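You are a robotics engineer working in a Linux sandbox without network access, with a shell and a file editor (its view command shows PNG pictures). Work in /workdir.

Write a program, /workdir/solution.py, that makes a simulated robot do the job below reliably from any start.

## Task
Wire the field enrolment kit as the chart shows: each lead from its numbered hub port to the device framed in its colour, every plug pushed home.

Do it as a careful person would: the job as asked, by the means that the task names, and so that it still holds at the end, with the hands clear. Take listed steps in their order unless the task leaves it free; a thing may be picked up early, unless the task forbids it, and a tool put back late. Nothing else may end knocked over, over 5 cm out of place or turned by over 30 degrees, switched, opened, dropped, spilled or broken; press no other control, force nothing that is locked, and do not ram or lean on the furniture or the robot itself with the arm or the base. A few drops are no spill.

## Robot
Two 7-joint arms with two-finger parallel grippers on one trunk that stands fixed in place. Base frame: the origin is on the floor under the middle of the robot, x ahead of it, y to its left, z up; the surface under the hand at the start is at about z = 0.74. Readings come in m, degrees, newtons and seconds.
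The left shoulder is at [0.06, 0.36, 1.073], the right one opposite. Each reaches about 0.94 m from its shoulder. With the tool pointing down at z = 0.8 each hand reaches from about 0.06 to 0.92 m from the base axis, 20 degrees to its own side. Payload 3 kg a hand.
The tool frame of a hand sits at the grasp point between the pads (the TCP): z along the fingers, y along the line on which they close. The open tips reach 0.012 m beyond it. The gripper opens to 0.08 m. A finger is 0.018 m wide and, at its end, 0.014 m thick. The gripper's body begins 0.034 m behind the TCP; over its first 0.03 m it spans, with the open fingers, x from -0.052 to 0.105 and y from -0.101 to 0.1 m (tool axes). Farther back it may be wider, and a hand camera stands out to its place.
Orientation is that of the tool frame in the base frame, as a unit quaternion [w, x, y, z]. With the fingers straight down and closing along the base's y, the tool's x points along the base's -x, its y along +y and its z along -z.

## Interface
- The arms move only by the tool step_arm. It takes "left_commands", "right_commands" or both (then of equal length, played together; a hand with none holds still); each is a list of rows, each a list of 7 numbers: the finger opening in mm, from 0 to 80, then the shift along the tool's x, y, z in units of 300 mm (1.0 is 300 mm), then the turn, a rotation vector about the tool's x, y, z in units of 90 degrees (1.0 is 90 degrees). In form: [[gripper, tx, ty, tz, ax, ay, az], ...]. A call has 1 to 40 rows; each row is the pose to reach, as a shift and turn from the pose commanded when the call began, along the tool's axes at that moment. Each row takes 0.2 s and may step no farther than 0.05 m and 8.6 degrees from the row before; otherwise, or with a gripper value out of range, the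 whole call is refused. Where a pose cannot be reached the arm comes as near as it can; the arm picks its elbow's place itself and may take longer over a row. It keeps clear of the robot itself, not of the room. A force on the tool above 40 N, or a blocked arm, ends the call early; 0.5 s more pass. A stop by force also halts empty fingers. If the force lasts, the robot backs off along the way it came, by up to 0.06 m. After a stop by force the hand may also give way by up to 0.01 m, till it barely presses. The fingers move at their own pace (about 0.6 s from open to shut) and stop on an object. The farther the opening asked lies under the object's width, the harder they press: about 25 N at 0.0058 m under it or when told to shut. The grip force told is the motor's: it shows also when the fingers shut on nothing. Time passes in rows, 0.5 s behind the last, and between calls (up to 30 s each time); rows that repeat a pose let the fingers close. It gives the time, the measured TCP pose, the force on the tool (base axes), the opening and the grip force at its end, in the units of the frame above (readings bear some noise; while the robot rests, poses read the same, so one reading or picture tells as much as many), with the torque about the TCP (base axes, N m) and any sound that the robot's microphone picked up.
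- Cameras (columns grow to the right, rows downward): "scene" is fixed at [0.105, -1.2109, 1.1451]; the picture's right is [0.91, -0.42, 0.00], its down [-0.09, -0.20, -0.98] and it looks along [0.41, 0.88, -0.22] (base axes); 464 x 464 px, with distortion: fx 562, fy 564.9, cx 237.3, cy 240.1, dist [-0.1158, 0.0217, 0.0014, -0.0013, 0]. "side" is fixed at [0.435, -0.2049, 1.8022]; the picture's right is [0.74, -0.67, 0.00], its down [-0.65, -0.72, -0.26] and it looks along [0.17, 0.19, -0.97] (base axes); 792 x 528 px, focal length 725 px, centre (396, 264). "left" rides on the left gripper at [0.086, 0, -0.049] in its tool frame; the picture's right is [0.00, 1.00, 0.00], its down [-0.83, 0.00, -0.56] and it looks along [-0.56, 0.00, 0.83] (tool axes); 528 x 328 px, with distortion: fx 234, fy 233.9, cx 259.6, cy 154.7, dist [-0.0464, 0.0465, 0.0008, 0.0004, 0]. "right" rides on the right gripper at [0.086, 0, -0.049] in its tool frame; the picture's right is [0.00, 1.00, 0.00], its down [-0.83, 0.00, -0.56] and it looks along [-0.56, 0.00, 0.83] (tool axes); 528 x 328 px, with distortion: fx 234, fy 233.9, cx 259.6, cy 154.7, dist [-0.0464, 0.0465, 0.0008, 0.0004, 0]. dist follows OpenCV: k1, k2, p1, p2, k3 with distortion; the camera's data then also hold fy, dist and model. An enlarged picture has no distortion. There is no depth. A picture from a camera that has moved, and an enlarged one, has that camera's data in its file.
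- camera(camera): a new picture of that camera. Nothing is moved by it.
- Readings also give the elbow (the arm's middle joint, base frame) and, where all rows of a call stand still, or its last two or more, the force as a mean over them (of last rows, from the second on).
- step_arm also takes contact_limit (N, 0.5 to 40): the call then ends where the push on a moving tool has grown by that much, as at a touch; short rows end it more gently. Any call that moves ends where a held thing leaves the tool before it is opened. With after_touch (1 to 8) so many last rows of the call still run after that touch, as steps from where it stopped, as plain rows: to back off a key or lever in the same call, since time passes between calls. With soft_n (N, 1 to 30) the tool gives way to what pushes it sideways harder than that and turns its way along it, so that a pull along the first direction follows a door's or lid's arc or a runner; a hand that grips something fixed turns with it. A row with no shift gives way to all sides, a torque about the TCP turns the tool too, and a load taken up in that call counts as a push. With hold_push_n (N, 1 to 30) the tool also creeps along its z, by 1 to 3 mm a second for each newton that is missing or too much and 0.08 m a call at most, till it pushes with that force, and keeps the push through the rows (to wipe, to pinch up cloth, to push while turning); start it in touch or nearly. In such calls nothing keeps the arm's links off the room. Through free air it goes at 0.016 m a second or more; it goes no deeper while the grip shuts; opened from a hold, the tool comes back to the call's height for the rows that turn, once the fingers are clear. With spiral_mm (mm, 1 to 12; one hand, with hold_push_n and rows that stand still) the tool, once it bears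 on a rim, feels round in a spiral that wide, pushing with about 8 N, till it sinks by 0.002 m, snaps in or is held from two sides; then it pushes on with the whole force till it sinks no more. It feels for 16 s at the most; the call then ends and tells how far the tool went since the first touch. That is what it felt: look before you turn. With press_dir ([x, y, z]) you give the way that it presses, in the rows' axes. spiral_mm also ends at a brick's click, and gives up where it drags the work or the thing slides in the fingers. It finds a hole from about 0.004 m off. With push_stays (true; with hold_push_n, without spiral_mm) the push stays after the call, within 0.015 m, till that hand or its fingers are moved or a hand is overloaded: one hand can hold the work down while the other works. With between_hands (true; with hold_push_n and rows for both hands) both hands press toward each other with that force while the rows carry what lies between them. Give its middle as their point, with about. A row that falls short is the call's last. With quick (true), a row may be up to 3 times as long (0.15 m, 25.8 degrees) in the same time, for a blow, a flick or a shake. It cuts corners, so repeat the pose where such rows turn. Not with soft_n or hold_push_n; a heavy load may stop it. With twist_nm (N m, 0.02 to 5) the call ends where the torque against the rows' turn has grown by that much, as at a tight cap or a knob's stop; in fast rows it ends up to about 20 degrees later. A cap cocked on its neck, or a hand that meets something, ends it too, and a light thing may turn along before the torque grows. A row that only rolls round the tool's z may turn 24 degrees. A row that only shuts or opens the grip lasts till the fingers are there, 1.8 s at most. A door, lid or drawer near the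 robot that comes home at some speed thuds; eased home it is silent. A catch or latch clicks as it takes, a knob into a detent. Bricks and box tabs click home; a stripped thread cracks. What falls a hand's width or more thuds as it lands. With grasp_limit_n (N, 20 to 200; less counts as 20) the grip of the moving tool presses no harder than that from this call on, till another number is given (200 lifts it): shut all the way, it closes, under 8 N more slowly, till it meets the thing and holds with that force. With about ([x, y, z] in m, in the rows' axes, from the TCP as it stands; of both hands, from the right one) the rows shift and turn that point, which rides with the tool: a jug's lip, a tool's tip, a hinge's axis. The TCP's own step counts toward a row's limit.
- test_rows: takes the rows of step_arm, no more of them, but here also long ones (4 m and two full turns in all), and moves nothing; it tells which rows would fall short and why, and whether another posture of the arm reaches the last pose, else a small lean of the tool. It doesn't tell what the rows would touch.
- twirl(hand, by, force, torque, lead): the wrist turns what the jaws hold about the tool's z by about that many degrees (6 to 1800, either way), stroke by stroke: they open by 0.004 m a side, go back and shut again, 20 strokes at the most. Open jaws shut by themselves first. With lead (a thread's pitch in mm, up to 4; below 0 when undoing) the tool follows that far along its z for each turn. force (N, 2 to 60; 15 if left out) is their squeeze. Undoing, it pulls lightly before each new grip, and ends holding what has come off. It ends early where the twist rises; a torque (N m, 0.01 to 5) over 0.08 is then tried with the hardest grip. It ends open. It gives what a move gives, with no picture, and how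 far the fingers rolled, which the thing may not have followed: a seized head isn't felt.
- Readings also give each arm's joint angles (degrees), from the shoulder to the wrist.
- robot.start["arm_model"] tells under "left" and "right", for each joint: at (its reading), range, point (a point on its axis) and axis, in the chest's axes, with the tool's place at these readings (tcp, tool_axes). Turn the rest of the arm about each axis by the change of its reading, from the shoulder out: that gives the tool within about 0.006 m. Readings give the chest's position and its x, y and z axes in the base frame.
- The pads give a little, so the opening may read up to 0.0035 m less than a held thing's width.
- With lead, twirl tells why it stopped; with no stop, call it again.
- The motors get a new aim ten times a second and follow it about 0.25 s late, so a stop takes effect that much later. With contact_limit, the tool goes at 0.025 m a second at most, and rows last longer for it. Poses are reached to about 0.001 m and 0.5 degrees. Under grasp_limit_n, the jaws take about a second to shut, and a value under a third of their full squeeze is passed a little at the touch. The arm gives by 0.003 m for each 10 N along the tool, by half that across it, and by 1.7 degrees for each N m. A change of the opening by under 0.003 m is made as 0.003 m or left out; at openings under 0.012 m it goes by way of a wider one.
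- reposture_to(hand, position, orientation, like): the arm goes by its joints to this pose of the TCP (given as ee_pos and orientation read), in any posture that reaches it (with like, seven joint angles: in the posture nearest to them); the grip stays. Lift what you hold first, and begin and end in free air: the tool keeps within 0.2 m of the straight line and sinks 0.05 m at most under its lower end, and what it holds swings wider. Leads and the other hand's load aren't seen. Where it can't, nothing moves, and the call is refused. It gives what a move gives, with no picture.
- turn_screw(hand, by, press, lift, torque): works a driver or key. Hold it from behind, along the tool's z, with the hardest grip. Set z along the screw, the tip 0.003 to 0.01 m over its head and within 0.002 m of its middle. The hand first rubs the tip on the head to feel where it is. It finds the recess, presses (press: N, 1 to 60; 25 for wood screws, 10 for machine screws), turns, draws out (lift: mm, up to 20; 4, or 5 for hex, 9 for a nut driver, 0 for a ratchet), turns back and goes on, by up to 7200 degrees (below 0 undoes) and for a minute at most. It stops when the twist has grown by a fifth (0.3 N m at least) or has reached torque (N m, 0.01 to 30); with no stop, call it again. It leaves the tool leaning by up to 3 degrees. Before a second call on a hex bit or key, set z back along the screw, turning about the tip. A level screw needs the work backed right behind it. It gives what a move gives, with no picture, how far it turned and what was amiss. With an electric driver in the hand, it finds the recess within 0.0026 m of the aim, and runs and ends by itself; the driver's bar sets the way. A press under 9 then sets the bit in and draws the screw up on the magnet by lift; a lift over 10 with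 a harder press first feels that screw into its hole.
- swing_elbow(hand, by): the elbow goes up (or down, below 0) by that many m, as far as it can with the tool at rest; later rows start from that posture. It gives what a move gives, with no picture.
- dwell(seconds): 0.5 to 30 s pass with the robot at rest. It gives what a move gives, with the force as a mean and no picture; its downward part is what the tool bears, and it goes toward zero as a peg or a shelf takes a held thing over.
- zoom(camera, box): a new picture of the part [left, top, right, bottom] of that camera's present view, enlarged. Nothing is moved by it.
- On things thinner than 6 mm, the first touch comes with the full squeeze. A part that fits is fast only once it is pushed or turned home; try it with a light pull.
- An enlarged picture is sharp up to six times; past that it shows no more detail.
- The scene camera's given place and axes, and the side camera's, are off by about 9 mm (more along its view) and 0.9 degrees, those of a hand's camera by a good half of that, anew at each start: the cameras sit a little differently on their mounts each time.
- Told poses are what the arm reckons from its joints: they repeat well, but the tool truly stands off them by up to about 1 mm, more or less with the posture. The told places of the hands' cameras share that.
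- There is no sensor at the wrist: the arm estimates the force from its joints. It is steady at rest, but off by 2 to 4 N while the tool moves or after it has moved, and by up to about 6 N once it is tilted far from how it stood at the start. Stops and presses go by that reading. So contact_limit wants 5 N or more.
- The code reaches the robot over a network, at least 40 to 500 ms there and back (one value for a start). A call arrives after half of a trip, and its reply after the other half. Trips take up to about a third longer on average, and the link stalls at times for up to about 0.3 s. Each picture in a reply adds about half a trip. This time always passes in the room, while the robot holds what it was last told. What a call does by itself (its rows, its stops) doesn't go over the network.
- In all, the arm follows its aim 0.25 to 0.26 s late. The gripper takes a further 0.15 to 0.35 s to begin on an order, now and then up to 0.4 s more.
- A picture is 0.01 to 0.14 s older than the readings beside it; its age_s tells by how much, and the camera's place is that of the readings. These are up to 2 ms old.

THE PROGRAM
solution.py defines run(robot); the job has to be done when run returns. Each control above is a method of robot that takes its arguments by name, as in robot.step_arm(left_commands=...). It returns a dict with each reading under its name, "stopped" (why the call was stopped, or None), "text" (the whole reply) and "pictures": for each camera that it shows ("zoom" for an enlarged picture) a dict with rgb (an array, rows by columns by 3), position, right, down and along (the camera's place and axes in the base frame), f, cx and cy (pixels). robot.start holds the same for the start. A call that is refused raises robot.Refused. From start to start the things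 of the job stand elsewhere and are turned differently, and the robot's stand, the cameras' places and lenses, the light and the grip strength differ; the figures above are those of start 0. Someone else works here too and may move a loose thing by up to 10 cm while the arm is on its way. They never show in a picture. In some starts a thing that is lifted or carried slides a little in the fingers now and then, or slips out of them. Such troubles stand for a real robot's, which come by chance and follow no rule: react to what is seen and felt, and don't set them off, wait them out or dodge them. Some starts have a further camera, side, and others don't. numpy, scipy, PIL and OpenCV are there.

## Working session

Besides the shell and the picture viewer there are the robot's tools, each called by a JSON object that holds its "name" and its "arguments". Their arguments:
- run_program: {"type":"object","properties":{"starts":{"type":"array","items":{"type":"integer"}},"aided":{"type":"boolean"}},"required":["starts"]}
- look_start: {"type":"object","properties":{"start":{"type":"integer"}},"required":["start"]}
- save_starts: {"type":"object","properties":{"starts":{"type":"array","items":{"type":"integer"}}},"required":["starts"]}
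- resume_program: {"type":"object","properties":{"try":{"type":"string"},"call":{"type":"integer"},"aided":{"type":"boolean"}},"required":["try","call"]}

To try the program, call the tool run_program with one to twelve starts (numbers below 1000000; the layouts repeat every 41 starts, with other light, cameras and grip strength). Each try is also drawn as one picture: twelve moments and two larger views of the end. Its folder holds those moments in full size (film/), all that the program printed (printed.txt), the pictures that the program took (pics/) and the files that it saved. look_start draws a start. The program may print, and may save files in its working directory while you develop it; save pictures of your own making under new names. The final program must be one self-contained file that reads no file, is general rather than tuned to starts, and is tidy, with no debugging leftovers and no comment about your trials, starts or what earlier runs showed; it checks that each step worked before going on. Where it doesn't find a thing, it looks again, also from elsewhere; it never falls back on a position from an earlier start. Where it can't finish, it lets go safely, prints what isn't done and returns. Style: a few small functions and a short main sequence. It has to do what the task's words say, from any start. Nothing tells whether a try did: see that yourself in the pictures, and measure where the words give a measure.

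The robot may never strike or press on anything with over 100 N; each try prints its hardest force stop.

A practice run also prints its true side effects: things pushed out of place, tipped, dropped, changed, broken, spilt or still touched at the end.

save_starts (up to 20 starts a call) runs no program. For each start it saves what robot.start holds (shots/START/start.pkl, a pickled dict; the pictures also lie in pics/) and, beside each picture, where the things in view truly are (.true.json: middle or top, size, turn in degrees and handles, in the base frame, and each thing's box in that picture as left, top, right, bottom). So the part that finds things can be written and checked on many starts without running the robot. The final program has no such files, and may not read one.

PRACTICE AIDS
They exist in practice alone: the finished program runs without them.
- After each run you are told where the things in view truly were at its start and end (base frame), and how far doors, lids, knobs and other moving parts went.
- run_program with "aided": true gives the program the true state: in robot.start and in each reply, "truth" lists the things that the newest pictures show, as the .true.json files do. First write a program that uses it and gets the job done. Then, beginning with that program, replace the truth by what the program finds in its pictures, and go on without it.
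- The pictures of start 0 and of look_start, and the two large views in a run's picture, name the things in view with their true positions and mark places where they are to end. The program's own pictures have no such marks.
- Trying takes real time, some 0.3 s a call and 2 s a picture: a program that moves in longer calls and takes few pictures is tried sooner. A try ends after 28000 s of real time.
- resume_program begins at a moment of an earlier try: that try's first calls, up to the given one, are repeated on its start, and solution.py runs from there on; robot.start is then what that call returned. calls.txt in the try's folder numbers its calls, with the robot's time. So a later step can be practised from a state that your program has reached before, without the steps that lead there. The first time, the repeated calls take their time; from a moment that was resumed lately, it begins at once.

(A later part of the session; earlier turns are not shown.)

```bash
cd /workdir && cat src/d_act.py
```

```text
# ---------------------------------------------------------------- the job's state

class Job:
    """The hands and the sockets' places and states. A socket is (colour, "hub" or "device")."""

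    def __init__(self, hands, chart, devices):
        self.hands, self.chart = hands, chart
        self.sockets = {(colour, "hub"): y for colour, y in zip(chart, PORT_Y)}
        self.sockets.update({(colour, "device"): y for colour, y in devices.items()})
        self.approached, self.filled, self.pushed_home = set(), set(), set()
        self.attempts, self.moved, self.crooked, self.doubted = Counter(), Counter(), Counter(), Counter()
        self.tried = {socket: Counter() for socket in self.sockets}

    def unfinished(self):
        return [socket for socket in self.sockets if socket not in self.filled & self.pushed_home]

    def loose_ends(self, colour):
        return 2 - sum(socket[0] == colour for socket in self.filled)

    def side(self, colour):
        return np.sign(self.sockets[colour, "device"])

    def clearance(self, pose, opening):
        """The least distance (m) between a hand in this pose and the kit with its plugs."""
        span, unit = opening / 2 + 0.014, np.linspace(-1, 1, 21)
        outline = [mesh([-0.009, 0.009], span * unit, [0.012, -0.01]),
                   mesh([-0.020, 0.0, 0.020], 0.101 * unit, [-0.034, -0.05, -0.07, -0.09]),
                   mesh(-0.036 + 0.016 * unit, [-0.02, 0.0, 0.02], [-0.046, -0.06]),
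                   mesh([0.06, 0.085, 0.105], [-0.03, 0.0, 0.03], [-0.04, -0.07]),
                   mesh([-0.048, 0.048], [-0.03, 0.0, 0.03], [-0.1, -0.12, -0.14, -0.16, -0.18, -0.2])]
        points = pose[:3] + np.vstack([part.reshape(-1, 3) for part in outline]) @ tool_axes(*pose[3:]).T
        blocks = [(0.0, 0.0, 0.16, HUB_HEIGHT)]
        blocks += [(0.0, y, 0.036, KINDS[colour].device) for (colour, end), y in self.sockets.items() if end != "hub"]
        blocks += [(-0.031, self.sockets[each], KINDS[each[0]].width / 2, PORT_Z + 0.0065) for each in self.filled]
        blocks += [(-0.075, self.sockets[each], 0.003, PORT_Z - 0.004) for each in self.filled]
        return min(np.max([front - points[:, 0], np.abs(points[:, 1] - y) - half, points[:, 2] - top], 0).min()
                   for front, y, half, top in blocks)


def survey(job):
    """Map the leads and see which sockets are filled; look again from elsewhere while a plug is missing."""
    first = 1 if min(job.hands, key=lambda hand: abs(hand.pose[1])).pose[1] > 0 else -1
    places = [(-0.165, 0.29 * first, 0.28), (-0.165, -0.29 * first, 0.28), (-0.15, 0.0, 0.24),
              (-0.11, 0.4, 0.2), (-0.11, -0.4, 0.2), (-0.24, 0.38, 0.24), (-0.24, -0.38, 0.24)]
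    least = 2 + any(end == "hub" for _, end in job.unfinished())
    scene, job.filled = Scene(), set()
    for count, place in enumerate(places):
        sure = [plug.colour for plug in scene.plugs if plug.score > 0.68] + list(filter(scene.overhang, KINDS))
        if count >= least and all(sure.count(colour) >= job.loose_ends(colour) for colour in KINDS):
            break
        pose = np.array([*place, 0, -15, 0])
        hand = max(job.hands, key=lambda each: each.spare_reach(pose))
        if travel(job, hand, pose, grip=80) or hand.off_by(pose) < 0.08:
            view = hand.look()
            scene.add(view)
            job.filled |= {socket for socket in job.approached if sees_plug_in(view, socket[0], job.sockets[socket])}
    ends = [[plug for plug in scene.plugs if plug.colour == colour] + scene.overhang(colour) for colour in KINDS]
    scene.plugs = [plug for colour, plugs in zip(KINDS, ends) for plug in plugs[:job.loose_ends(colour)]]
    return scene


def inspect(job):
    """Look at the filled sockets from close by, a group at a time; a plug that stands out is to be pushed again."""
    for low, high in ((0.15, 1), (-0.15, 0.15), (-1, -0.15)):
        ys = {socket: job.sockets[socket] for socket in job.filled if low < job.sockets[socket] < high}
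        pose = aim([-0.01, np.mean(list(ys.values()) or 0), PORT_Z], 0, 4, 0.21)
        hand = max(job.hands, key=lambda each: each.spare_reach(pose))
        if ys and travel(job, hand, pose):
            view = hand.look([100, 55, 420, 254])
            gaps = {socket: see_gap(view, socket[0], y) for socket, y in ys.items()}
            flush = np.clip(np.percentile(list(gaps.values()), 30), 0, 0.001)
            for socket, gap in gaps.items():
                if gap > flush + 0.001 and job.doubted[socket] < 2:
                    job.doubted[socket] += 1
                    job.pushed_home.discard(socket)


def make_way(job, hand, y):
    for other in job.hands:
        if other is not hand and other.side * (other.pose[1] - y) < 0.42:
            other.park()


def travel(job, hand, *poses, **options):
    """Move the empty hand over the kit and the leads to the first pose and on. Returns whether it got there."""
    goal = np.array(poses[0])
    make_way(job, hand, goal[1])
    for again in (False, True):
        if again or abs(hand.reading("joint angles")[2]) > 70:
            hand.unwind()
        height = max(0.125, min(hand.pose[2], goal[2]))
        hand.move([*hand.pose[:2], max(hand.pose[2], height)], [*goal[:2], max(goal[2], height), *goal[3:]], *poses,
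                  hold=1, **options)
        if hand.off_by(poses[-1]) < 0.005:
            return True
    return False


# ---------------------------------------------------------------- picking up

# A hold: the hand's pitch, its place back from and left of a plug's middle, and its spin from the plug's heading.
Hold = namedtuple("Hold", "pitch back left spin cost")
Grasp = namedtuple("Grasp", "hand pose opening back left spin cost")
SOCKET_HOLDS = [Hold(pitch, back, 0.0, 0, cost) for pitch, back, cost in (
    (14, 0.006, 0.0), (14, 0.010, 0.1), (23, 0.007, 0.1), (28, 0.010, 0.2), (32, 0.009, 0.25))]
# These only serve to lay a plug elsewhere: a pinch on its two end faces or across its corners, which gets at
# a plug right beside the kit, and holds from the front or on the cord.
HOLDS = SOCKET_HOLDS + [Hold(pitch, 0.0, -way * offset, 90 * way, 0.5 + 45 * offset + 0.012 * abs(pitch - 25))
                        for way in (1, -1) for pitch in (14, 20, 25, 32) for offset in (0.008, 0.0105, 0.013, 0.015)]
HOLDS += [Hold(pitch, 0.0, 0.0, way * spin, 1.3)
          for way in (1, -1) for pitch in (14, 22, 30) for spin in (25, 42, 138, 155)]
HOLDS += [Hold(14, back, 0.0, spin, 1.2 + abs(back) * 5)
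          for back in (-0.009, 0.003, 0.044, 0.06, 0.076, 0.092) for spin in (0, 180)]
HOLDS += [Hold(pitch, back, 0.0, spin, 1.8)
          for pitch in (14, 22, 30) for back in (0.048, 0.072, 0.096) for spin in (35, -35, 145, -145)]


def on_cord(hold):
    return hold.back > HALF_BODY


def on_ends(hold):
    return abs(hold.spin) == 90


def fits_socket(hold):
    return hold.spin == 0 and 0.004 < hold.back < HALF_BODY


def on_sides(hold):
    return hold.spin % 180 == 0 and not on_cord(hold)


def girth(hold, kind):
    return CORD_WIDTH if on_cord(hold) else np.abs(direction(hold.spin)) @ [kind.width, 2 * HALF_BODY]


def low_edge(pitch):
    """How far the fingertips' lowest edge lies under the TCP."""
    return direction(pitch) @ [0.012, 0.009]


def plugs_within(scene, frame, forward, sideways):
    """Whether a plug reaches into a box that is given ahead of and to both sides of a frame."""
    for plug in scene.plugs:
        kind = KINDS[plug.colour]
        outline = along(plug, np.linspace(-0.019, HALF_BODY + 0.6 * kind.tip, 14)[:, None],
                        np.linspace(-0.5, 0.5, 5) * kind.width).reshape(-1, 2)
        ahead, left = ((outline - [frame.x, frame.y]) @ turn("z", frame.heading)[:2, :2]).T
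        if ((forward[0] < ahead) & (ahead < forward[1]) & (np.abs(left) < sideways)).any():
            return True
    return False


def pose_at(spot, grasp):
    """The hand's pose that lays the held plug on a spot."""
    yaw = grasp.pose[3] + wrap(spot.heading + grasp.spin - grasp.pose[3])
    return np.array([*along(spot, -grasp.back, grasp.left), grasp.pose[2], yaw, grasp.pose[4], 0])


def socket_pose(job, socket, grasp, gap=0.0):
    """The hand's pose with the held plug's body this far before its socket."""
    rise = grasp.pose[2] - KINDS[socket[0]].height / 2
    return np.array([-gap - HALF_BODY - grasp.back, job.sockets[socket], PORT_Z + rise, 0, grasp.pose[4], 0])


def can_insert(job, socket, grasp):
    home = socket_pose(job, socket, grasp)
    return (fits_socket(grasp) and home[4] > 0 and grasp.hand.spare_reach(home) > -0.002
            and job.clearance(home, KINDS[socket[0]].width) > 0.001)


def hold_place(scene, plug, hold):
    """The hand's place and yaw for this hold."""
    if not on_cord(hold):
        return Plug(plug.colour, *along(plug, -hold.back, hold.left), plug.heading + hold.spin, 0)
    cord, index = scene.trace(plug), round((hold.back - 0.024) / 0.004)
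    ahead = cord[index - 2] - cord[index + 2]
    return Plug(plug.colour, *cord[index], bearing(ahead) + hold.spin, 0)


def plan_hold(scene, cords, plug, hold):
    """The hand's place, its opening, the fingertips' height and the cost of the other cords there; or None."""
    kind, place, pads = KINDS[plug.colour], hold_place(scene, plug, hold), np.linspace(-0.007, 0.013, 10)[:, None]
    opening = girth(hold, kind) + (0.005 if hold.spin % 180 == 0 else 0.02 if on_cord(hold) else 0.007)
    reach, across = opening / 2 + 0.0145, np.linspace(-1, 1, 31)
    if plugs_within(scene.without(plug), place, pads[[0, -1], 0], reach) or plug.score == UNSEEN and not on_cord(hold):
        return None
    if on_ends(hold):
        over = scene.read(cords, along(plug, 0.022 * across[:, None] - 0.011, 0.3 * kind.width * across)).mean()
        cos, sin = direction(hold.pitch)
        heel = abs(hold.left) - 0.006 + 0.009 * cos - 0.012 * sin
        return place, opening, kind.height - 0.0027 - heel * sin / cos, 20 * over
    under = scene.read(cords, along(place, pads, reach * across)).mean()
    over = scene.read(cords, along(place, pads, 0.3 * girth(hold, kind) * across)).mean()
    if on_cord(hold):
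        return place, opening, 0.0005, 12 * under + 8 * over
    return place, opening, 0.004 if under > 0.02 else 0.001, 2 * under + 8 * over


def plan_grasps(job, scene, plug, socket, holds=HOLDS):
    """The ways to take this plug for this socket, the best first."""
    cords, grasps = scene.others(plug.colour), []
    drag = np.array([0, job.side(plug.colour) * cramp(job, socket, plug), 0, 0, 0, 0])
    for hold in holds:
        plan = plan_hold(scene, cords, plug, hold)
        for hand in job.hands if plan else ():
            place, opening, height, crowding = plan
            yaw = wrap(place.heading + 45 * hand.side) - 45 * hand.side
            pose = np.array([place.x, place.y, height + low_edge(hold.pitch), yaw, hold.pitch, 0])
            if hand.spare_reach(pose) > 0 and job.clearance(pose, opening) > (0.001 if on_ends(hold) else 0.003):
                grasp = Grasp(hand, pose, opening, *hold[1:])
                spare = min(hand.spare_reach(socket_pose(job, socket, grasp)), hand.spare_reach(pose))
                tried = job.tried[socket][hand, hold.back, hold.spin]
                relay = fits_socket(grasp) and not can_insert(job, socket, grasp)
                strain = 0.008 * max(abs(yaw) - 120, 0) - 0.3 * spare - 5 * min(hand.spare_reach(pose + drag), 0)
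                grasps.append(grasp._replace(cost=hold.cost + crowding + strain + 0.35 * tried + 0.9 * relay))
    return sorted(grasps, key=lambda grasp: grasp.cost)


def grips(hand, size, give=0.0017):
    """Whether the shut fingers hold something of this size."""
    return -give < hand.reading("opening") - size < give - 0.001


def holding(grasp, kind):
    least = girth(grasp, kind) if on_ends(grasp) or on_cord(grasp) else kind.height
    most = np.hypot(kind.width, kind.height) - 0.001 if on_sides(grasp) else girth(grasp, kind)
    return least - 0.003 < grasp.hand.reading("opening") < most + 0.002


def look_closely(job, scene, plug, grasp):
    """Look at the plug from close by, if need be twice. Returns the best map of it and the plug, or None if gone."""
    hand, target = grasp.hand, [*(grasp.pose[:2] + [plug.x, plug.y]) / 2, 0.005]
    close = Scene((max(plug.x - 0.14, -0.37), min(plug.x + 0.14, -0.002)), (plug.y - 0.14, plug.y + 0.14))
    yaw, seen, looks = np.clip(grasp.pose[3], -100, 100), [], 0
    for pose in (aim(target, yaw, -15, 0.21), aim(target, yaw, 10, 0.22), aim(target, 0, 10, 0.22),
                 aim(target, 0, -30, 0.21)):
        if looks == 2 or (seen and seen[0].score > 0.85):
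            break
        if pose[0] < 0 < hand.spare_reach(pose) and travel(job, hand, pose, grip=1000 * grasp.opening):
            seen = [each for each in close.add(hand.look([100, 5, 420, 235])).plugs
                    if each.colour == plug.colour and np.hypot(each.x - plug.x, each.y - plug.y) < 0.02]
            looks += 1
    if seen:
        return close, seen[0]
    body = along(plug, np.linspace(-0.01, 0.01, 5)[:, None], np.linspace(-0.004, 0.004, 3))
    gone = looks and plug.score != UNSEEN and close.read(close.masks[plug.colour], body).mean() < 0.3
    return scene, None if gone else plug


def pick(job, grasp, kind):
    """Come down on the plug and take it. Returns the grasp as it came out, or None."""
    hand, above = grasp.hand, grasp.pose + [0, 0, 0.016, 0, 0, 0]
    if not travel(job, hand, above + [0, 0, 0.035, 0, 0, 0], grip=1000 * grasp.opening):
        return None
    hand.move(above, step=0.018, hold=1)
    if hand.off_by(above) < 0.003:
        hand.move(grasp.pose, step=0.004, contact_limit=7)
    if hand.off_by(grasp.pose) < (0.011 if on_ends(grasp) else 0.007):
        hand.shift(grip=0, hold=1, touching=True)
        if holding(grasp, kind):
            return grasp._replace(pose=hand.measured())
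        hand.shift(grip=1000 * grasp.opening, hold=1)
    hand.shift(dz=0.06)
    return None


# ---------------------------------------------------------------- plugging in and laying down

def carry(job, hand, goal, **options):
    """Take the held plug to a pose before the kit, by a way that lays the slack cord down without a twist."""
    start, across = hand.pose, goal[1] - hand.pose[1]
    make_way(job, hand, goal[1])
    bight = [min(start[0] + 0.25 * abs(across), -0.1), start[1] + 0.4 * across, 0.062, 0.4 * start[3]]
    front = [np.clip(start[0], -0.16, -0.14), goal[1], 0.06, *goal[3:]]
    hand.move([*start[:2], 0.04], bight, front, goal + [-0.01, 0, 0.02, 0, 0, 0], goal, step=0.03, hold=1, **options)
    return hand.off_by(goal) < 0.005


def regauge(job, socket, grasp):
    """The grasp, corrected by a picture of how the plug really sits between the fingers."""
    hand, kind = grasp.hand, KINDS[socket[0]]
    pose = hand.measured()
    pivot = pose[:3] + 0.008 * tool_axes(*pose[3:])[:, 2]
    middle = pose[:3] + [grasp.back, 0, kind.height / 2 - grasp.pose[2]]
    lift, tilt = see_held(hand.look([170, 195, 362, 314]), pivot, middle, kind)
    back, _, up = middle - pivot + turn("y", tilt) @ (pivot - pose[:3] + [0, 0, lift])
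    level = grasp._replace(back=back, pose=np.array([*grasp.pose[:2], kind.height / 2 - up, 0, pose[4] - tilt, 0]))
    if abs(tilt) > (3 if can_insert(job, socket, level) else 6):
        return level
    return grasp._replace(pose=grasp.pose - [0, 0, lift + 0.02 * direction(tilt)[1], 0, 0, 0])


def push_home(hand, rim):
    """Push the plug ever harder until it snaps in, unless its tip stays on the socket's rim or it jams."""
    x = -np.inf
    for force in (16, 20, 24, 28, 31, 33, 34, 35, 35):
        before, x = x, hand.measured()[0]
        if hand.snapped or (force > 24 and x < rim + 0.004) or (force > 33 and x < before + 0.0004):
            break
        if not hand.move([x + force / 3300], step=0.004, hold=1, touching=True):
            break
    return hand.snapped


def let_go(hand, kind):
    hand.move(hand.measured()[:1], touching=True)
    hand.shift(grip=1000 * kind.width + 6, hold=1)
    hand.move(hand.pose[:3] + [-0.004, 0, 0.02], hand.pose[:3] + [-0.02, 0, 0.06])


def plug_in(job, socket, grasp):
    """Carry the held plug to its socket and push it home. Returns the grasp as it is now."""
    hand, kind = grasp.hand, KINDS[socket[0]]
    job.approached.add(socket)
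    care = {"contact_limit": 28} if job.loose_ends(socket[0]) == 1 else {}
    arrived = carry(job, hand, socket_pose(job, socket, grasp, kind.tip + 0.022), **care)
    for feel in (False, True):
        if not arrived or not grips(hand, kind.width):
            break
        grasp = regauge(job, socket, grasp)
        if not can_insert(job, socket, grasp):
            break
        rim, hand.snapped = socket_pose(job, socket, grasp, kind.tip), False
        hand.move(rim - [0.012, 0, 0, 0, 0, 0], rim - [0.005, 0, 0, 0, 0, 0], hold=1)
        hand.move(socket_pose(job, socket, grasp), step=0.002, contact_limit=7)
        if feel:
            hand.shift(hold=9, hold_push_n=18, spiral_mm=4, press_dir=tool_axes(*hand.pose[3:])[0].tolist())
            hand.pose = hand.measured()
        if push_home(hand, rim[0]):
            let_go(hand, kind)
            job.pushed_home.add(socket)
            break
        hand.move([rim[0] - 0.008], rim - [0.022, 0, 0, 0, 0, 0], step=0.01, hold=1)
    return grasp


def reseat(job, socket):
    """Take hold of a plug that sits in its socket without having been heard to snap in, and push it home."""
    kind = KINDS[socket[0]]
    job.filled.remove(socket)
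    for hand, pitch in itertools.product(job.hands, (14, 23, 29)):
        grasp = Grasp(hand, np.array([0, 0, 0.001 + low_edge(pitch), 0, pitch, 0]), 0, 0.009, 0, 0, 0)
        pose = socket_pose(job, socket, grasp, 0.002)
        if can_insert(job, socket, grasp) and travel(job, hand, pose + [-0.004, 0, 0.03, 0, 0, 0],
                                                     grip=1000 * kind.width + 6):
            hand.move(pose, step=0.004, contact_limit=7)
            hand.shift(grip=0, hold=1, touching=True)
            if grips(hand, kind.width):
                hand.snapped = False
                push_home(hand, -np.inf)
                job.pushed_home.add(socket)
            return let_go(hand, kind)


def far_end(job, scene, plug):
    """Where the other end of this plug's lead is, and whether it is plugged in."""
    for socket in job.filled:
        if socket[0] == plug.colour:
            return np.array([-2 * HALF_BODY, job.sockets[socket]]), True
    ends = [[other.x, other.y] for other in scene.plugs if other.colour == plug.colour and other != plug]
    return np.array(ends[0] if ends else scene.trace(plug, CORD_SPAN)[-1]), False


def cramp(job, socket, plug):
    """How far a loose plug lies from where no cord will fall on it. While its hub end is loose, a lead is to lie
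    stretched out from before the hub to its device's side; after that, its plug beyond the nearer devices."""
    (colour, end), side = socket, job.side(socket[0])
    if end == "hub":
        return np.clip(abs(plug.y) - 0.04, 0, 0.04)
    if (colour, "hub") not in job.filled:
        return abs(min(SPREAD_Y, 0.6 - side * job.sockets[colour, "hub"]) - side * plug.y)
    nearer = [side * y for other, y in job.sockets.items()
              if other[1] == "device" and other not in job.filled and 0 < side * y < abs(job.sockets[socket])]
    return max(max(nearer, default=-1) + 0.06 - max(-0.15 - plug.x, 0) - side * plug.y, 0.0)


def easy_to_take(job, scene, spot, socket):
    """Whether a plug on this spot can be taken straight to its socket, even if its cord turns it a little."""
    return all(any(can_insert(job, socket, grasp) for grasp in plan_grasps(job, scene, turned, socket, SOCKET_HOLDS))
               for turned in (spot._replace(heading=spot.heading + swing) for swing in (-15, 15)))


def rolling_poses(spot):
    """The hand's poses that turn a plug on this spot about its cord, with the fingertips on its two ends."""
    kind, yaw = KINDS[spot.colour], wrap(2 * spot.heading + 180) / 2
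    centre = [*along(spot, kind.tip / 2, 0.0), kind.width / 2]
    return [np.array([*(centre - 0.0166 * tool_axes(yaw, pitch)[:, 2]), yaw, pitch, 0])
            for pitch in np.linspace(34, -40, 11)]


def can_roll(job, hand, spot):
    return all(hand.spare_reach(pose) > 0 and job.clearance(pose, 0.053) > 0.03 for pose in rolling_poses(spot)[::5])


def lane_for(job, scene, plug, socket):
    """The x at which to lay a plug: its own, or for a device end one that leaves room for those nearer the kit."""
    side = job.side(plug.colour)
    nearer = {other.colour for other in scene.plugs if job.side(other.colour) == side and side * other.y > 0.1
              and other.x > plug.x}
    return min(plug.x, -0.1 - 0.05 * len(nearer)) if socket[1] == "device" else plug.x


def rate_spots(job, scene, plug, socket, grasp, stretch):
    """The spots on which the held plug could be laid, each after its cost, the cheapest first."""
    (anchor, plugged), lane, spots = far_end(job, scene, plug), lane_for(job, scene, plug, socket), []
    cords, unit, behind = scene.others(plug.colour), np.linspace(-1, 1, 13), scene.trace(plug)[-1]
    loose = scene.others(plug.colour, *(colour for colour, _ in job.filled)) * (socket[1] == "hub")
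    taut = CORD_SPAN if stretch else np.hypot(plug.x - anchor[0], plug.y - anchor[1])
    stiffness = 4 if stretch else 3 if socket[1] == "hub" and not plugged else 1
    for x, y in itertools.product(np.arange(-0.271, -0.09, 0.009), np.linspace(-SPREAD_Y, SPREAD_Y, 71)):
        span, outward = np.linalg.norm([x, y] - anchor), bearing([x, y] - anchor)
        if (plugged and span > CORD_SPAN) or np.hypot(x - plug.x, y - plug.y) < 0.03:
            continue
        crossing = min(100 * scene.read(loose, np.linspace(behind, [x, y], 80)).mean() * np.hypot(*behind - [x, y]), 1)
        headings = {np.clip(plug.heading, -most, most) for most in (100, 75, 50)} | {np.clip(outward, -100, 100)}
        for heading in {outward} if stretch else headings:
            spot = Plug(plug.colour, x, y, heading, 0)
            under = scene.read(cords, along(spot, 0.03 * unit[:, None], 0.026 * unit)).mean(0)
            way = (0.6 * np.linalg.norm(pose_at(spot, grasp)[:2] - grasp.pose[:2]) + 2.5 * abs(x - lane)
                   + 0.003 * abs(wrap(heading - plug.heading)))
            lie = (stiffness * max(taut - span, 0) + 3 * max(span - CORD_SPAN - 0.045, 0) + crossing
                   + 0.004 * max(abs(wrap(heading - outward)) - 60 * plugged, 0) * (span > 0.4))
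            place = under.mean() + 3 * under[3:10].mean() + 8 * cramp(job, socket, spot) + 2 * max(-0.22 - x, 0)
            spots.append((way + lie + place, spot))
    return sorted(spots)


def free_spot(job, scene, plug, socket, grasp, stretch=False):
    """A spot for the held plug where it is easy to take again; if asked, to roll over with its cord stretched."""
    best = (np.inf, plug)
    for cost, spot in rate_spots(job, scene, plug, socket, grasp, stretch):
        if cost >= best[0]:
            break
        pose = pose_at(spot, grasp)
        if (grasp.hand.spare_reach(pose) > 0 and job.clearance(pose, grasp.opening) > 0.003
                and not plugs_within(scene, spot, (-0.036 - grasp.back, 0.05 if stretch else 0.036), 0.032)):
            cost += 0.4 * (stretch and not can_roll(job, grasp.hand, spot))
            best = min(best, (cost + 0.8 * (not easy_to_take(job, scene, spot, socket)), spot))
    return best[1]


def roll_flat(hand, spot, way):
    """Pinch the plug that lies on its side on this spot by its ends, roll it over one way or the other and let go."""
    poses, up = rolling_poses(spot)[::way], np.array([0, 0, 1, 0, 0, 0])
    opening = 1000 * (2 * HALF_BODY + KINDS[spot.colour].tip) + 10
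    hand.move(poses[0] + 0.03 * up, poses[0] + 0.012 * up, grip=opening, step=0.02, hold=1)
    hand.move(poses[0], step=0.004, contact_limit=7)
    if hand.off_by(poses[0]) < 0.006:
        hand.shift(grip=0, hold=1, touching=True)
        if hand.reading("opening") > 0.025:
            hand.move(*(pose + 0.004 * up for pose in poses), hold=1, contact_limit=15)
            hand.shift(dz=-0.007, step=0.004, contact_limit=7)
        hand.shift(grip=opening, hold=2)
    hand.shift(dz=0.04)


def lay_down(job, scene, plug, socket, grasp):
    """Lay the held plug on a free spot. One that lay on its side is rolled flat there, with its cord stretched."""
    hand, (x, y, z) = grasp.hand, grasp.hand.pose[:3]
    grasp = grasp._replace(pose=np.array([*grasp.pose[:3], hand.pose[3], max(grasp.pose[4], -20), 0]))
    crooked = on_sides(grasp) and not grips(hand, KINDS[plug.colour].width)
    job.crooked[socket] += crooked
    on_side = crooked and (hand.reading("opening") < KINDS[plug.colour].width or job.crooked[socket] > 1)
    pose = pose_at(free_spot(job, scene, plug, socket, grasp, on_side), grasp)
    make_way(job, hand, pose[1])
    passes_cords = any(min(y, pose[1]) - 0.03 < job.sockets[each] < max(y, pose[1]) + 0.03 for each in job.filled)
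    clear, high = (-0.115, pose[2] + 0.05) if passes_cords else (-0.08, pose[2] + 0.03)
    if not hand.move([x - 0.002, y, max(z, high - 0.012)], [min(x, clear), y, high], [*pose[:2], high, *pose[3:]],
                     step=0.02, contact_limit=12):
        back = [min(x, clear), y] - hand.pose[:2]
        hand.shift(*back * 0.04 / max(np.linalg.norm(back), 0.04), step=0.01, contact_limit=12)
    hand.move([*hand.pose[:2], pose[2]], step=0.004, contact_limit=7)
    hand.shift(grip=1000 * grasp.opening + 4, hold=3)
    heading = hand.pose[3] - grasp.spin
    spot = Plug(plug.colour, *(hand.pose[:2] + grasp.back * direction(heading)), heading, 0)
    hand.shift(dz=0.06)
    if on_side and can_roll(job, hand, spot):
        roll_flat(hand, spot, -(-1) ** job.crooked[socket])
```

```bash
cd /workdir && cat src/e_plan.py && cat src/xdev.py
```

```text
# ---------------------------------------------------------------- the order of work

def loose_plugs(job, scene):
    """The loose plug for each empty socket: of a lead's two, the one on the device's side goes to the device."""
    plugs = {}
    for colour in KINDS:
        ends = sorted((plug for plug in scene.plugs if plug.colour == colour),
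                      key=lambda plug: plug.y * job.side(colour))
        plugs.update(zip([(colour, end) for end in ("hub", "device") if (colour, end) not in job.filled], ends))
    return plugs


def harm(job, scene, first, second):
    """How badly a lead that goes into the hub first will lie on the loose hub end of another, or hook its cord."""
    port, other_port = job.sockets[first.colour, "hub"], job.sockets[second.colour, "hub"]
    crosses = np.clip((second.x + 0.03 - min(first.x, -0.15)) / 0.06, 0, 1)
    covers = np.clip((0.065 - abs(second.y - port - 0.02 * job.side(first.colour))) / 0.04, 0, 1)
    hooks = (job.side(second.colour) * np.diff([second.y, port, other_port]) > 0).all()
    return (crosses * (1.5 * covers + hooks * (0.5 + 13 * abs(other_port - port)))
            + scene.lies_on(second, first) + 0.05 * (abs(port) < abs(other_port)))


def work_order(job, scene):
    """The hub's ports in the order that does least harm, then the devices from the hub outward."""
    plugs = [plug for socket, plug in loose_plugs(job, scene).items() if socket[1] == "hub"]
    harms = {pair: harm(job, scene, *pair) for pair in itertools.permutations(plugs, 2)}
    best = min(itertools.permutations(plugs), key=lambda order: sum(map(harms.get, itertools.combinations(order, 2))))
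    ports = [(plug.colour, "hub") for plug in best]
    return sorted(job.unfinished(), key=lambda socket: (socket[1] == "device", ports.index(socket) if socket in ports
                                                        else -1, abs(job.sockets[socket])))


def take(job, scene, plug, socket, planned):
    """Look closely at a plug and pick it up. Returns the plug as seen there, and the grasp or None."""
    close, seen = look_closely(job, scene, plug, planned)
    grasp = seen and min(plan_grasps(job, close, seen, socket), default=None,
                         key=lambda each: each.cost + 0.2 * (each.hand is not planned.hand))
    chosen, tried = grasp or planned, job.tried[socket]
    tried[chosen.hand, chosen.back, chosen.spin] += 1
    job.pushed_home.discard(socket)
    grasp = grasp and pick(job, grasp, KINDS[plug.colour])
    for hold in tried if grasp else ():
        tried[hold] /= 2
    return seen, grasp


def handle(job, scene, plug, socket, planned, insert):
    """Take a plug and plug it in if that is asked and the hold allows it; else lay it where it is easier to take."""
    seen, grasp = take(job, scene, plug, socket, planned)
    if grasp and insert and grips(grasp.hand, KINDS[plug.colour].width) and can_insert(job, socket, grasp):
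        grasp = plug_in(job, socket, grasp)
    if grasp and socket not in job.pushed_home and grasp.hand.reading("opening") > 0.002:
        lay_down(job, scene.without(plug), seen, socket, grasp)


def twisted_with(job, scene, plugs, socket):
    """For a lead that has been spread out and dragged back, the device socket of the lead that did it; else None."""
    beside = {other: scene.beside(socket[0], other[0]) for other, plug in plugs.items()
              if other[1] == "device" and job.side(socket[0]) * plug.y < -0.4}
    again = socket[1] == "device" and job.moved[socket, "hub"] > 1 and cramp(job, socket, plugs[socket]) > 0.07
    return max(beside, key=beside.get) if again and len(job.hands) > 1 and max([0, *beside.values()]) > 0.05 else None


def pull_apart(job, scene, plugs, socket, other):
    """Move one plug while the other hand keeps another on the table, so that their cords slide out of each other."""
    ways, free = plan_grasps(job, scene, plugs[other], other), copy.copy(job)
    held = take(job, scene, plugs[other], other, ways[0])[1] if ways else None
    free.hands = [hand for hand in job.hands if not held or hand is not held.hand]
    for grasp in plan_grasps(free, scene, plugs[socket], socket)[:1]:
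        handle(free, scene, plugs[socket], socket, grasp, False)
    if held:
        held.hand.shift(grip=1000 * held.opening + 4, hold=3)
        held.hand.shift(dz=0.06)


def in_the_way(scene, plugs, socket, other):
    """Whether the loose plug for another socket is about to fall, is close to the kit or lies on this socket's plug."""
    plug = plugs[other]
    pins = other[1] == socket[1] == "hub" and socket in plugs and scene.lies_on(plug, plugs[socket])
    return margin(plug.x, plug.y) < 0.013 or other != socket and (plug.x > -0.065 or pins)


def make_room(job, scene, socket):
    """Move one plug that is in the way or cramped: first from the table's edge, then device ends from the far lanes
    to the near. Returns whether there was one."""
    plugs = loose_plugs(job, scene)
    for other in sorted(plugs, key=lambda each: (margin(*plugs[each][1:3]) > 0.013, each[1], plugs[each].x)):
        plug, urgent = plugs[other], in_the_way(scene, plugs, socket, other)
        leeway = 0.045 if (other[0], "hub") not in job.filled else 0.025 if socket[1] == "device" else np.inf
        if job.moved[other, socket[1]] >= 3 or not (urgent or cramp(job, other, plug) > leeway):
            continue
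        for grasp in plan_grasps(job, scene, plug, other)[:1]:
            spot = free_spot(job, scene.without(plug), plug, other, grasp)
            if grasp.cost < 2 and (urgent or cramp(job, other, spot) < cramp(job, other, plug) - 0.025):
                job.moved[other, socket[1]] += 1
                partner = twisted_with(job, scene, plugs, other)
                if partner:
                    pull_apart(job, scene, plugs, other, partner)
                else:
                    handle(job, scene, plug, other, grasp, False)
                return True
    return False


def advance(job, scene, socket):
    """One attempt to bring a plug nearer to being home in this socket. Returns whether there was anything to try."""
    plugs = loose_plugs(job, scene)
    if socket in job.filled:
        reseat(job, socket)
    elif socket in plugs:
        near = [each for each, plug in plugs.items()
                if np.hypot(plug.x - plugs[socket].x, plug.y - plugs[socket].y) < 0.055]
        ways = [(each, grasp) for each in near for grasp in plan_grasps(job, scene, plugs[each], each)]
        if not ways:
            return False
        each, grasp = min(ways, key=lambda way: way[1].cost + 1.5 * (way[0] != socket))
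        handle(job, scene, plugs[each], each, grasp, each == socket)
    else:
        return False
    job.attempts[socket] += 1
    return True


def wire(job):
    """Spread the leads out, then plug in the hub ends and the device ends; a stubborn one waits for the others."""
    while True:
        scene = survey(job)
        if all(job.attempts[socket] >= MOST_ATTEMPTS for socket in job.unfinished()):
            inspect(job)
        todo = [socket for socket in work_order(job, scene) if job.attempts[socket] < MOST_ATTEMPTS]
        todo.sort(key=lambda socket: job.attempts[socket] // 6)
        if not any(make_room(job, scene, socket) or advance(job, scene, socket) for socket in todo):
            return


def prepare(robot, hands):
    """Find the hub, the chart and the devices. Returns the job, or None."""
    if not find_hub(robot, hands):
        return None
    hands = [hand for hand in hands if calibrate(take_turn(hands, hand))]
    chart = hands and read_chart(hands[-1])
    devices = chart and find_devices(hands)
    return Job(hands, chart, devices) if devices else None


def withdraw(hand):
    """Set down whatever the hand still holds and take it clear of the kit."""
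    with contextlib.suppress(hand.robot.Refused):
        if hand.grip == 0 and hand.reading("opening") > 0.002:
            hand.move([min(hand.pose[0], -0.1)], [min(hand.pose[0], -0.1), hand.pose[1], 0.02], contact_limit=10)
            hand.shift(grip=30, hold=2)
        hand.park()


def run(robot):
    hands, job = [Hand(robot, "left"), Hand(robot, "right")], None
    try:
        job = prepare(robot, hands)
        if job:
            wire(job)
    except robot.Refused as refusal:
        print("The robot refused a call:", refusal)
    for hand in hands:
        withdraw(hand)
    if job is None:
        print("Not done: the hub, its chart or the devices could not be made out; no lead is plugged in.")
        return
    for colour, end in job.unfinished():
        print(f"Not done: the {colour} lead is not home in its {end} socket.")

# ================================================================ dev
import time, pickle, base64, inspect as _inspect
np.set_printoptions(suppress=True, linewidth=200, precision=4)
LIMIT = 5500
N = [0]; T0 = time.time(); G = {'t': 0}
def log(*a):
    with open('log.txt', 'a') as f: print('[%d t=%.0f r=%.0f]' % (N[0], G['t'], time.time() - T0), *a, file=f)
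def mm(p): return '(' + ' '.join('%.1f' % (v * (1000 if i < 3 else 1)) for i, v in enumerate(p)) + ')'
def ps(p): return '%s(%.0f %.0f %.0f %.2f)' % (p.colour[:3], p.x * 1e3, p.y * 1e3, p.heading, p.score)
def js(h): return 'J' + str(h.reading('joint angles').round().astype(int).tolist()).replace(' ', '')
def truth(job, *cols):
    h = job.hands[0]; out = []
    for t in h.robot.truth or []:
        if 'plug' in t['name'] and (not cols or t['name'].split()[0] in cols):
            c = turn('z', -h.frame[3]) @ (np.array(t['centre']) - h.frame[:3])
            out.append('%s%s y%.0f t%.0f' % (t['name'][:3], mm(c), wrap(t['yaw'] + 90), t['tilt']))
    log('TRUTH', '; '.join(out))
class Spy:
    def __init__(s, r):
        s.r = r; s.start = r.start; s.Refused = r.Refused; s.truth = r.start.get('truth')
    def __getattr__(s, k):
        f = getattr(s.r, k)
        def g(**kw):
            L = f(**kw); N[0] += 1; G['t'] = L.get('t', G['t'])
            if 'truth' in L and L['truth']: s.truth = L['truth']
            for l in L['text'].split('\n'):
                if not l.startswith(('t:', 'head pan', 'left_', 'right_', 'chest', 'left joints', 'right joints')) and 'stops so far' not in l and l.strip() and k in ('step_arm', 'reposture_to', 'swing_elbow') and 'as was asked' not in l and not l.startswith('done'):
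                    log('      >', l[:150])
            return L
        return g
Hand.force = lambda s: turn("z", -s.frame[3]) @ s.reading("ft_force")
_look = Hand.look
def look(s, box=None):
    v = _look(s, box)
    pickle.dump((v.picture, s.frame, s.mount, s.name, s.measured(), s.robot.truth, G.get('ctx')), open('p%03d_%s.pkl' % (N[0], _inspect.stack()[1].function), 'wb'))
    return v
Hand.look = look
_move = Hand.move
def move(s, *w, **k):
    r = _move(s, *w, **k)
    if 'contact_limit' in k or 'hold_push_n' in k or k.get('touching') or not r:
        log('    ', s.name[0], 'to', mm(w[-1]), 'at', mm(s.measured()), 'F', s.force().round(0), 'op %.1f' % (1e3 * s.reading('opening')), '' if r else 'STOP')
    return r
Hand.move = move
def spy(name, before=None, after=None):
    f = globals()[name]
    def g(*a, **k):
        if name == 'survey' and time.time() - T0 > LIMIT: raise a[0].hands[0].robot.Refused('dev time limit')
        if before: log(name, before(*a, **k))
        r = f(*a, **k)
        if after: log(name, '->', after(r, *a))
        return r
    globals()[name] = g
def gs(g): return g and '%s %s b%.0f s%d c%.2f' % (g.hand.name[0], mm(g.pose), g.back * 1e3, g.spin, g.cost)
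def _sv(r, job):
    G['job'] = job
    pickle.dump(dict(hands=[(h.name, h.frame, h.mount) for h in job.hands], chart=job.chart, sockets=job.sockets, done=job.filled & job.pushed_home, order=G.get('order'), plugs=[tuple(p) for p in r.plugs]), open('s%03d.pkl' % N[0], 'wb'))
    now = sorted(r.plugs, key=lambda p: (p.y < 0, -p.x)); old = G.get('plugs', []); G['plugs'] = now
    same = lambda p, ps_: any(p.colour == q.colour and np.hypot(p.x - q.x, p.y - q.y) < 0.004 and abs(wrap(p.heading - q.heading)) < 8 for q in ps_)
    odd = [t for t in (job.hands[0].robot.truth or []) if 'plug' in t['name'] and 0.7475 < t['centre'][2] < 0.77]
    return '%d: ' % len(now) + ' '.join(ps(p) for p in now if not same(p, old)) + ''.join(' ^%s%.0f' % (t['name'][:3], (t['centre'][2] - .74) * 1e3) for t in odd)
spy('survey', None, _sv)
spy('calibrate', None, lambda r, h: (h.name, r, h.frame, h.mount))
spy('find_devices', None, lambda r, *a: r and {k: round(float(v) * 1e3, 1) for k, v in r.items()})
spy('read_chart', None, lambda r, *a: r)
spy('work_order', None, lambda r, *a: ' '.join(c[:3] for c, e in r if e == 'hub'))
spy('handle', lambda job, scene, plug, socket, g, ins: '%s %s %s %s' % (ps(plug), socket[1], gs(g), '' if ins else 'ASIDE'))
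spy('look_closely', None, lambda r, job, sc, *a: r[1] and ps(r[1]) + (' SURVEY' if r[0] is sc else ''))
spy('pick', lambda job, g, kind: gs(g), lambda r, *a: 'ok' if r else 'MISS')
spy('plug_in', lambda job, socket, g: G.update(sock=socket) or socket, lambda r, job, socket, g: socket in job.pushed_home)
_rg = regauge
def regauge(job, socket, g):
    G['ctx'] = (socket, g.pose, g.back, 0); return _rg(job, socket, g)
spy('see_held', None, lambda r, *a: 'lift %.1f tilt %.0f' % (r[0] * 1e3, r[1]))
spy('lay_down', lambda job, scene, plug, *a: ps(plug))
spy('free_spot', None, lambda r, *a: (ps(r), a[-1] if len(a) == 6 else 'dry'))
_un = Hand.unwind
def unwind(s):
    a = js(s); _un(s); log('unwind', s.name, a, js(s))
Hand.unwind = unwind
spy('roll_flat', None, lambda r, h, k, way: way * 1e-3)
spy('see_gap', None, lambda r, v, c, y: '%s %.0f gap %.1f' % (c, y * 1e3, r * 1e3))
spy('inspect', None, lambda r, job: (truth(job), job.unfinished())[1])
spy('pull_apart', lambda job, sc, plugs, a, b: (a, b))
spy('reseat', lambda job, s: s)
STATE = None
MODE = None
_run = run
def run(robot):
    robot = Spy(robot)
    if STATE:
        st = pickle.loads(base64.b64decode(STATE)); N[0] = st['n']
        hands = []
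        for name, frame, mount in st['hands']:
            h = Hand(robot, name); h.mount = mount; h.set_frame(frame); hands.append(h)
        job = Job(hands, st['chart'], {c: y for (c, e), y in st['sockets'].items() if e == 'device'}); job.pushed_home = set(st['done']); job.filled = set(st['done'])
        job.approached = set(st['done'])
        G['order'] = st['order']; job.moved.update(globals().get('MOVED', {}))
        if 'experiment' in globals(): return experiment(job)
        with contextlib.suppress(robot.Refused): wire(job)
        for h in job.hands: withdraw(h)
    else:
        _run(robot); job = G.get('job')
    log('DONE', job and job.unfinished()); print('DONE', job and job.unfinished())
```

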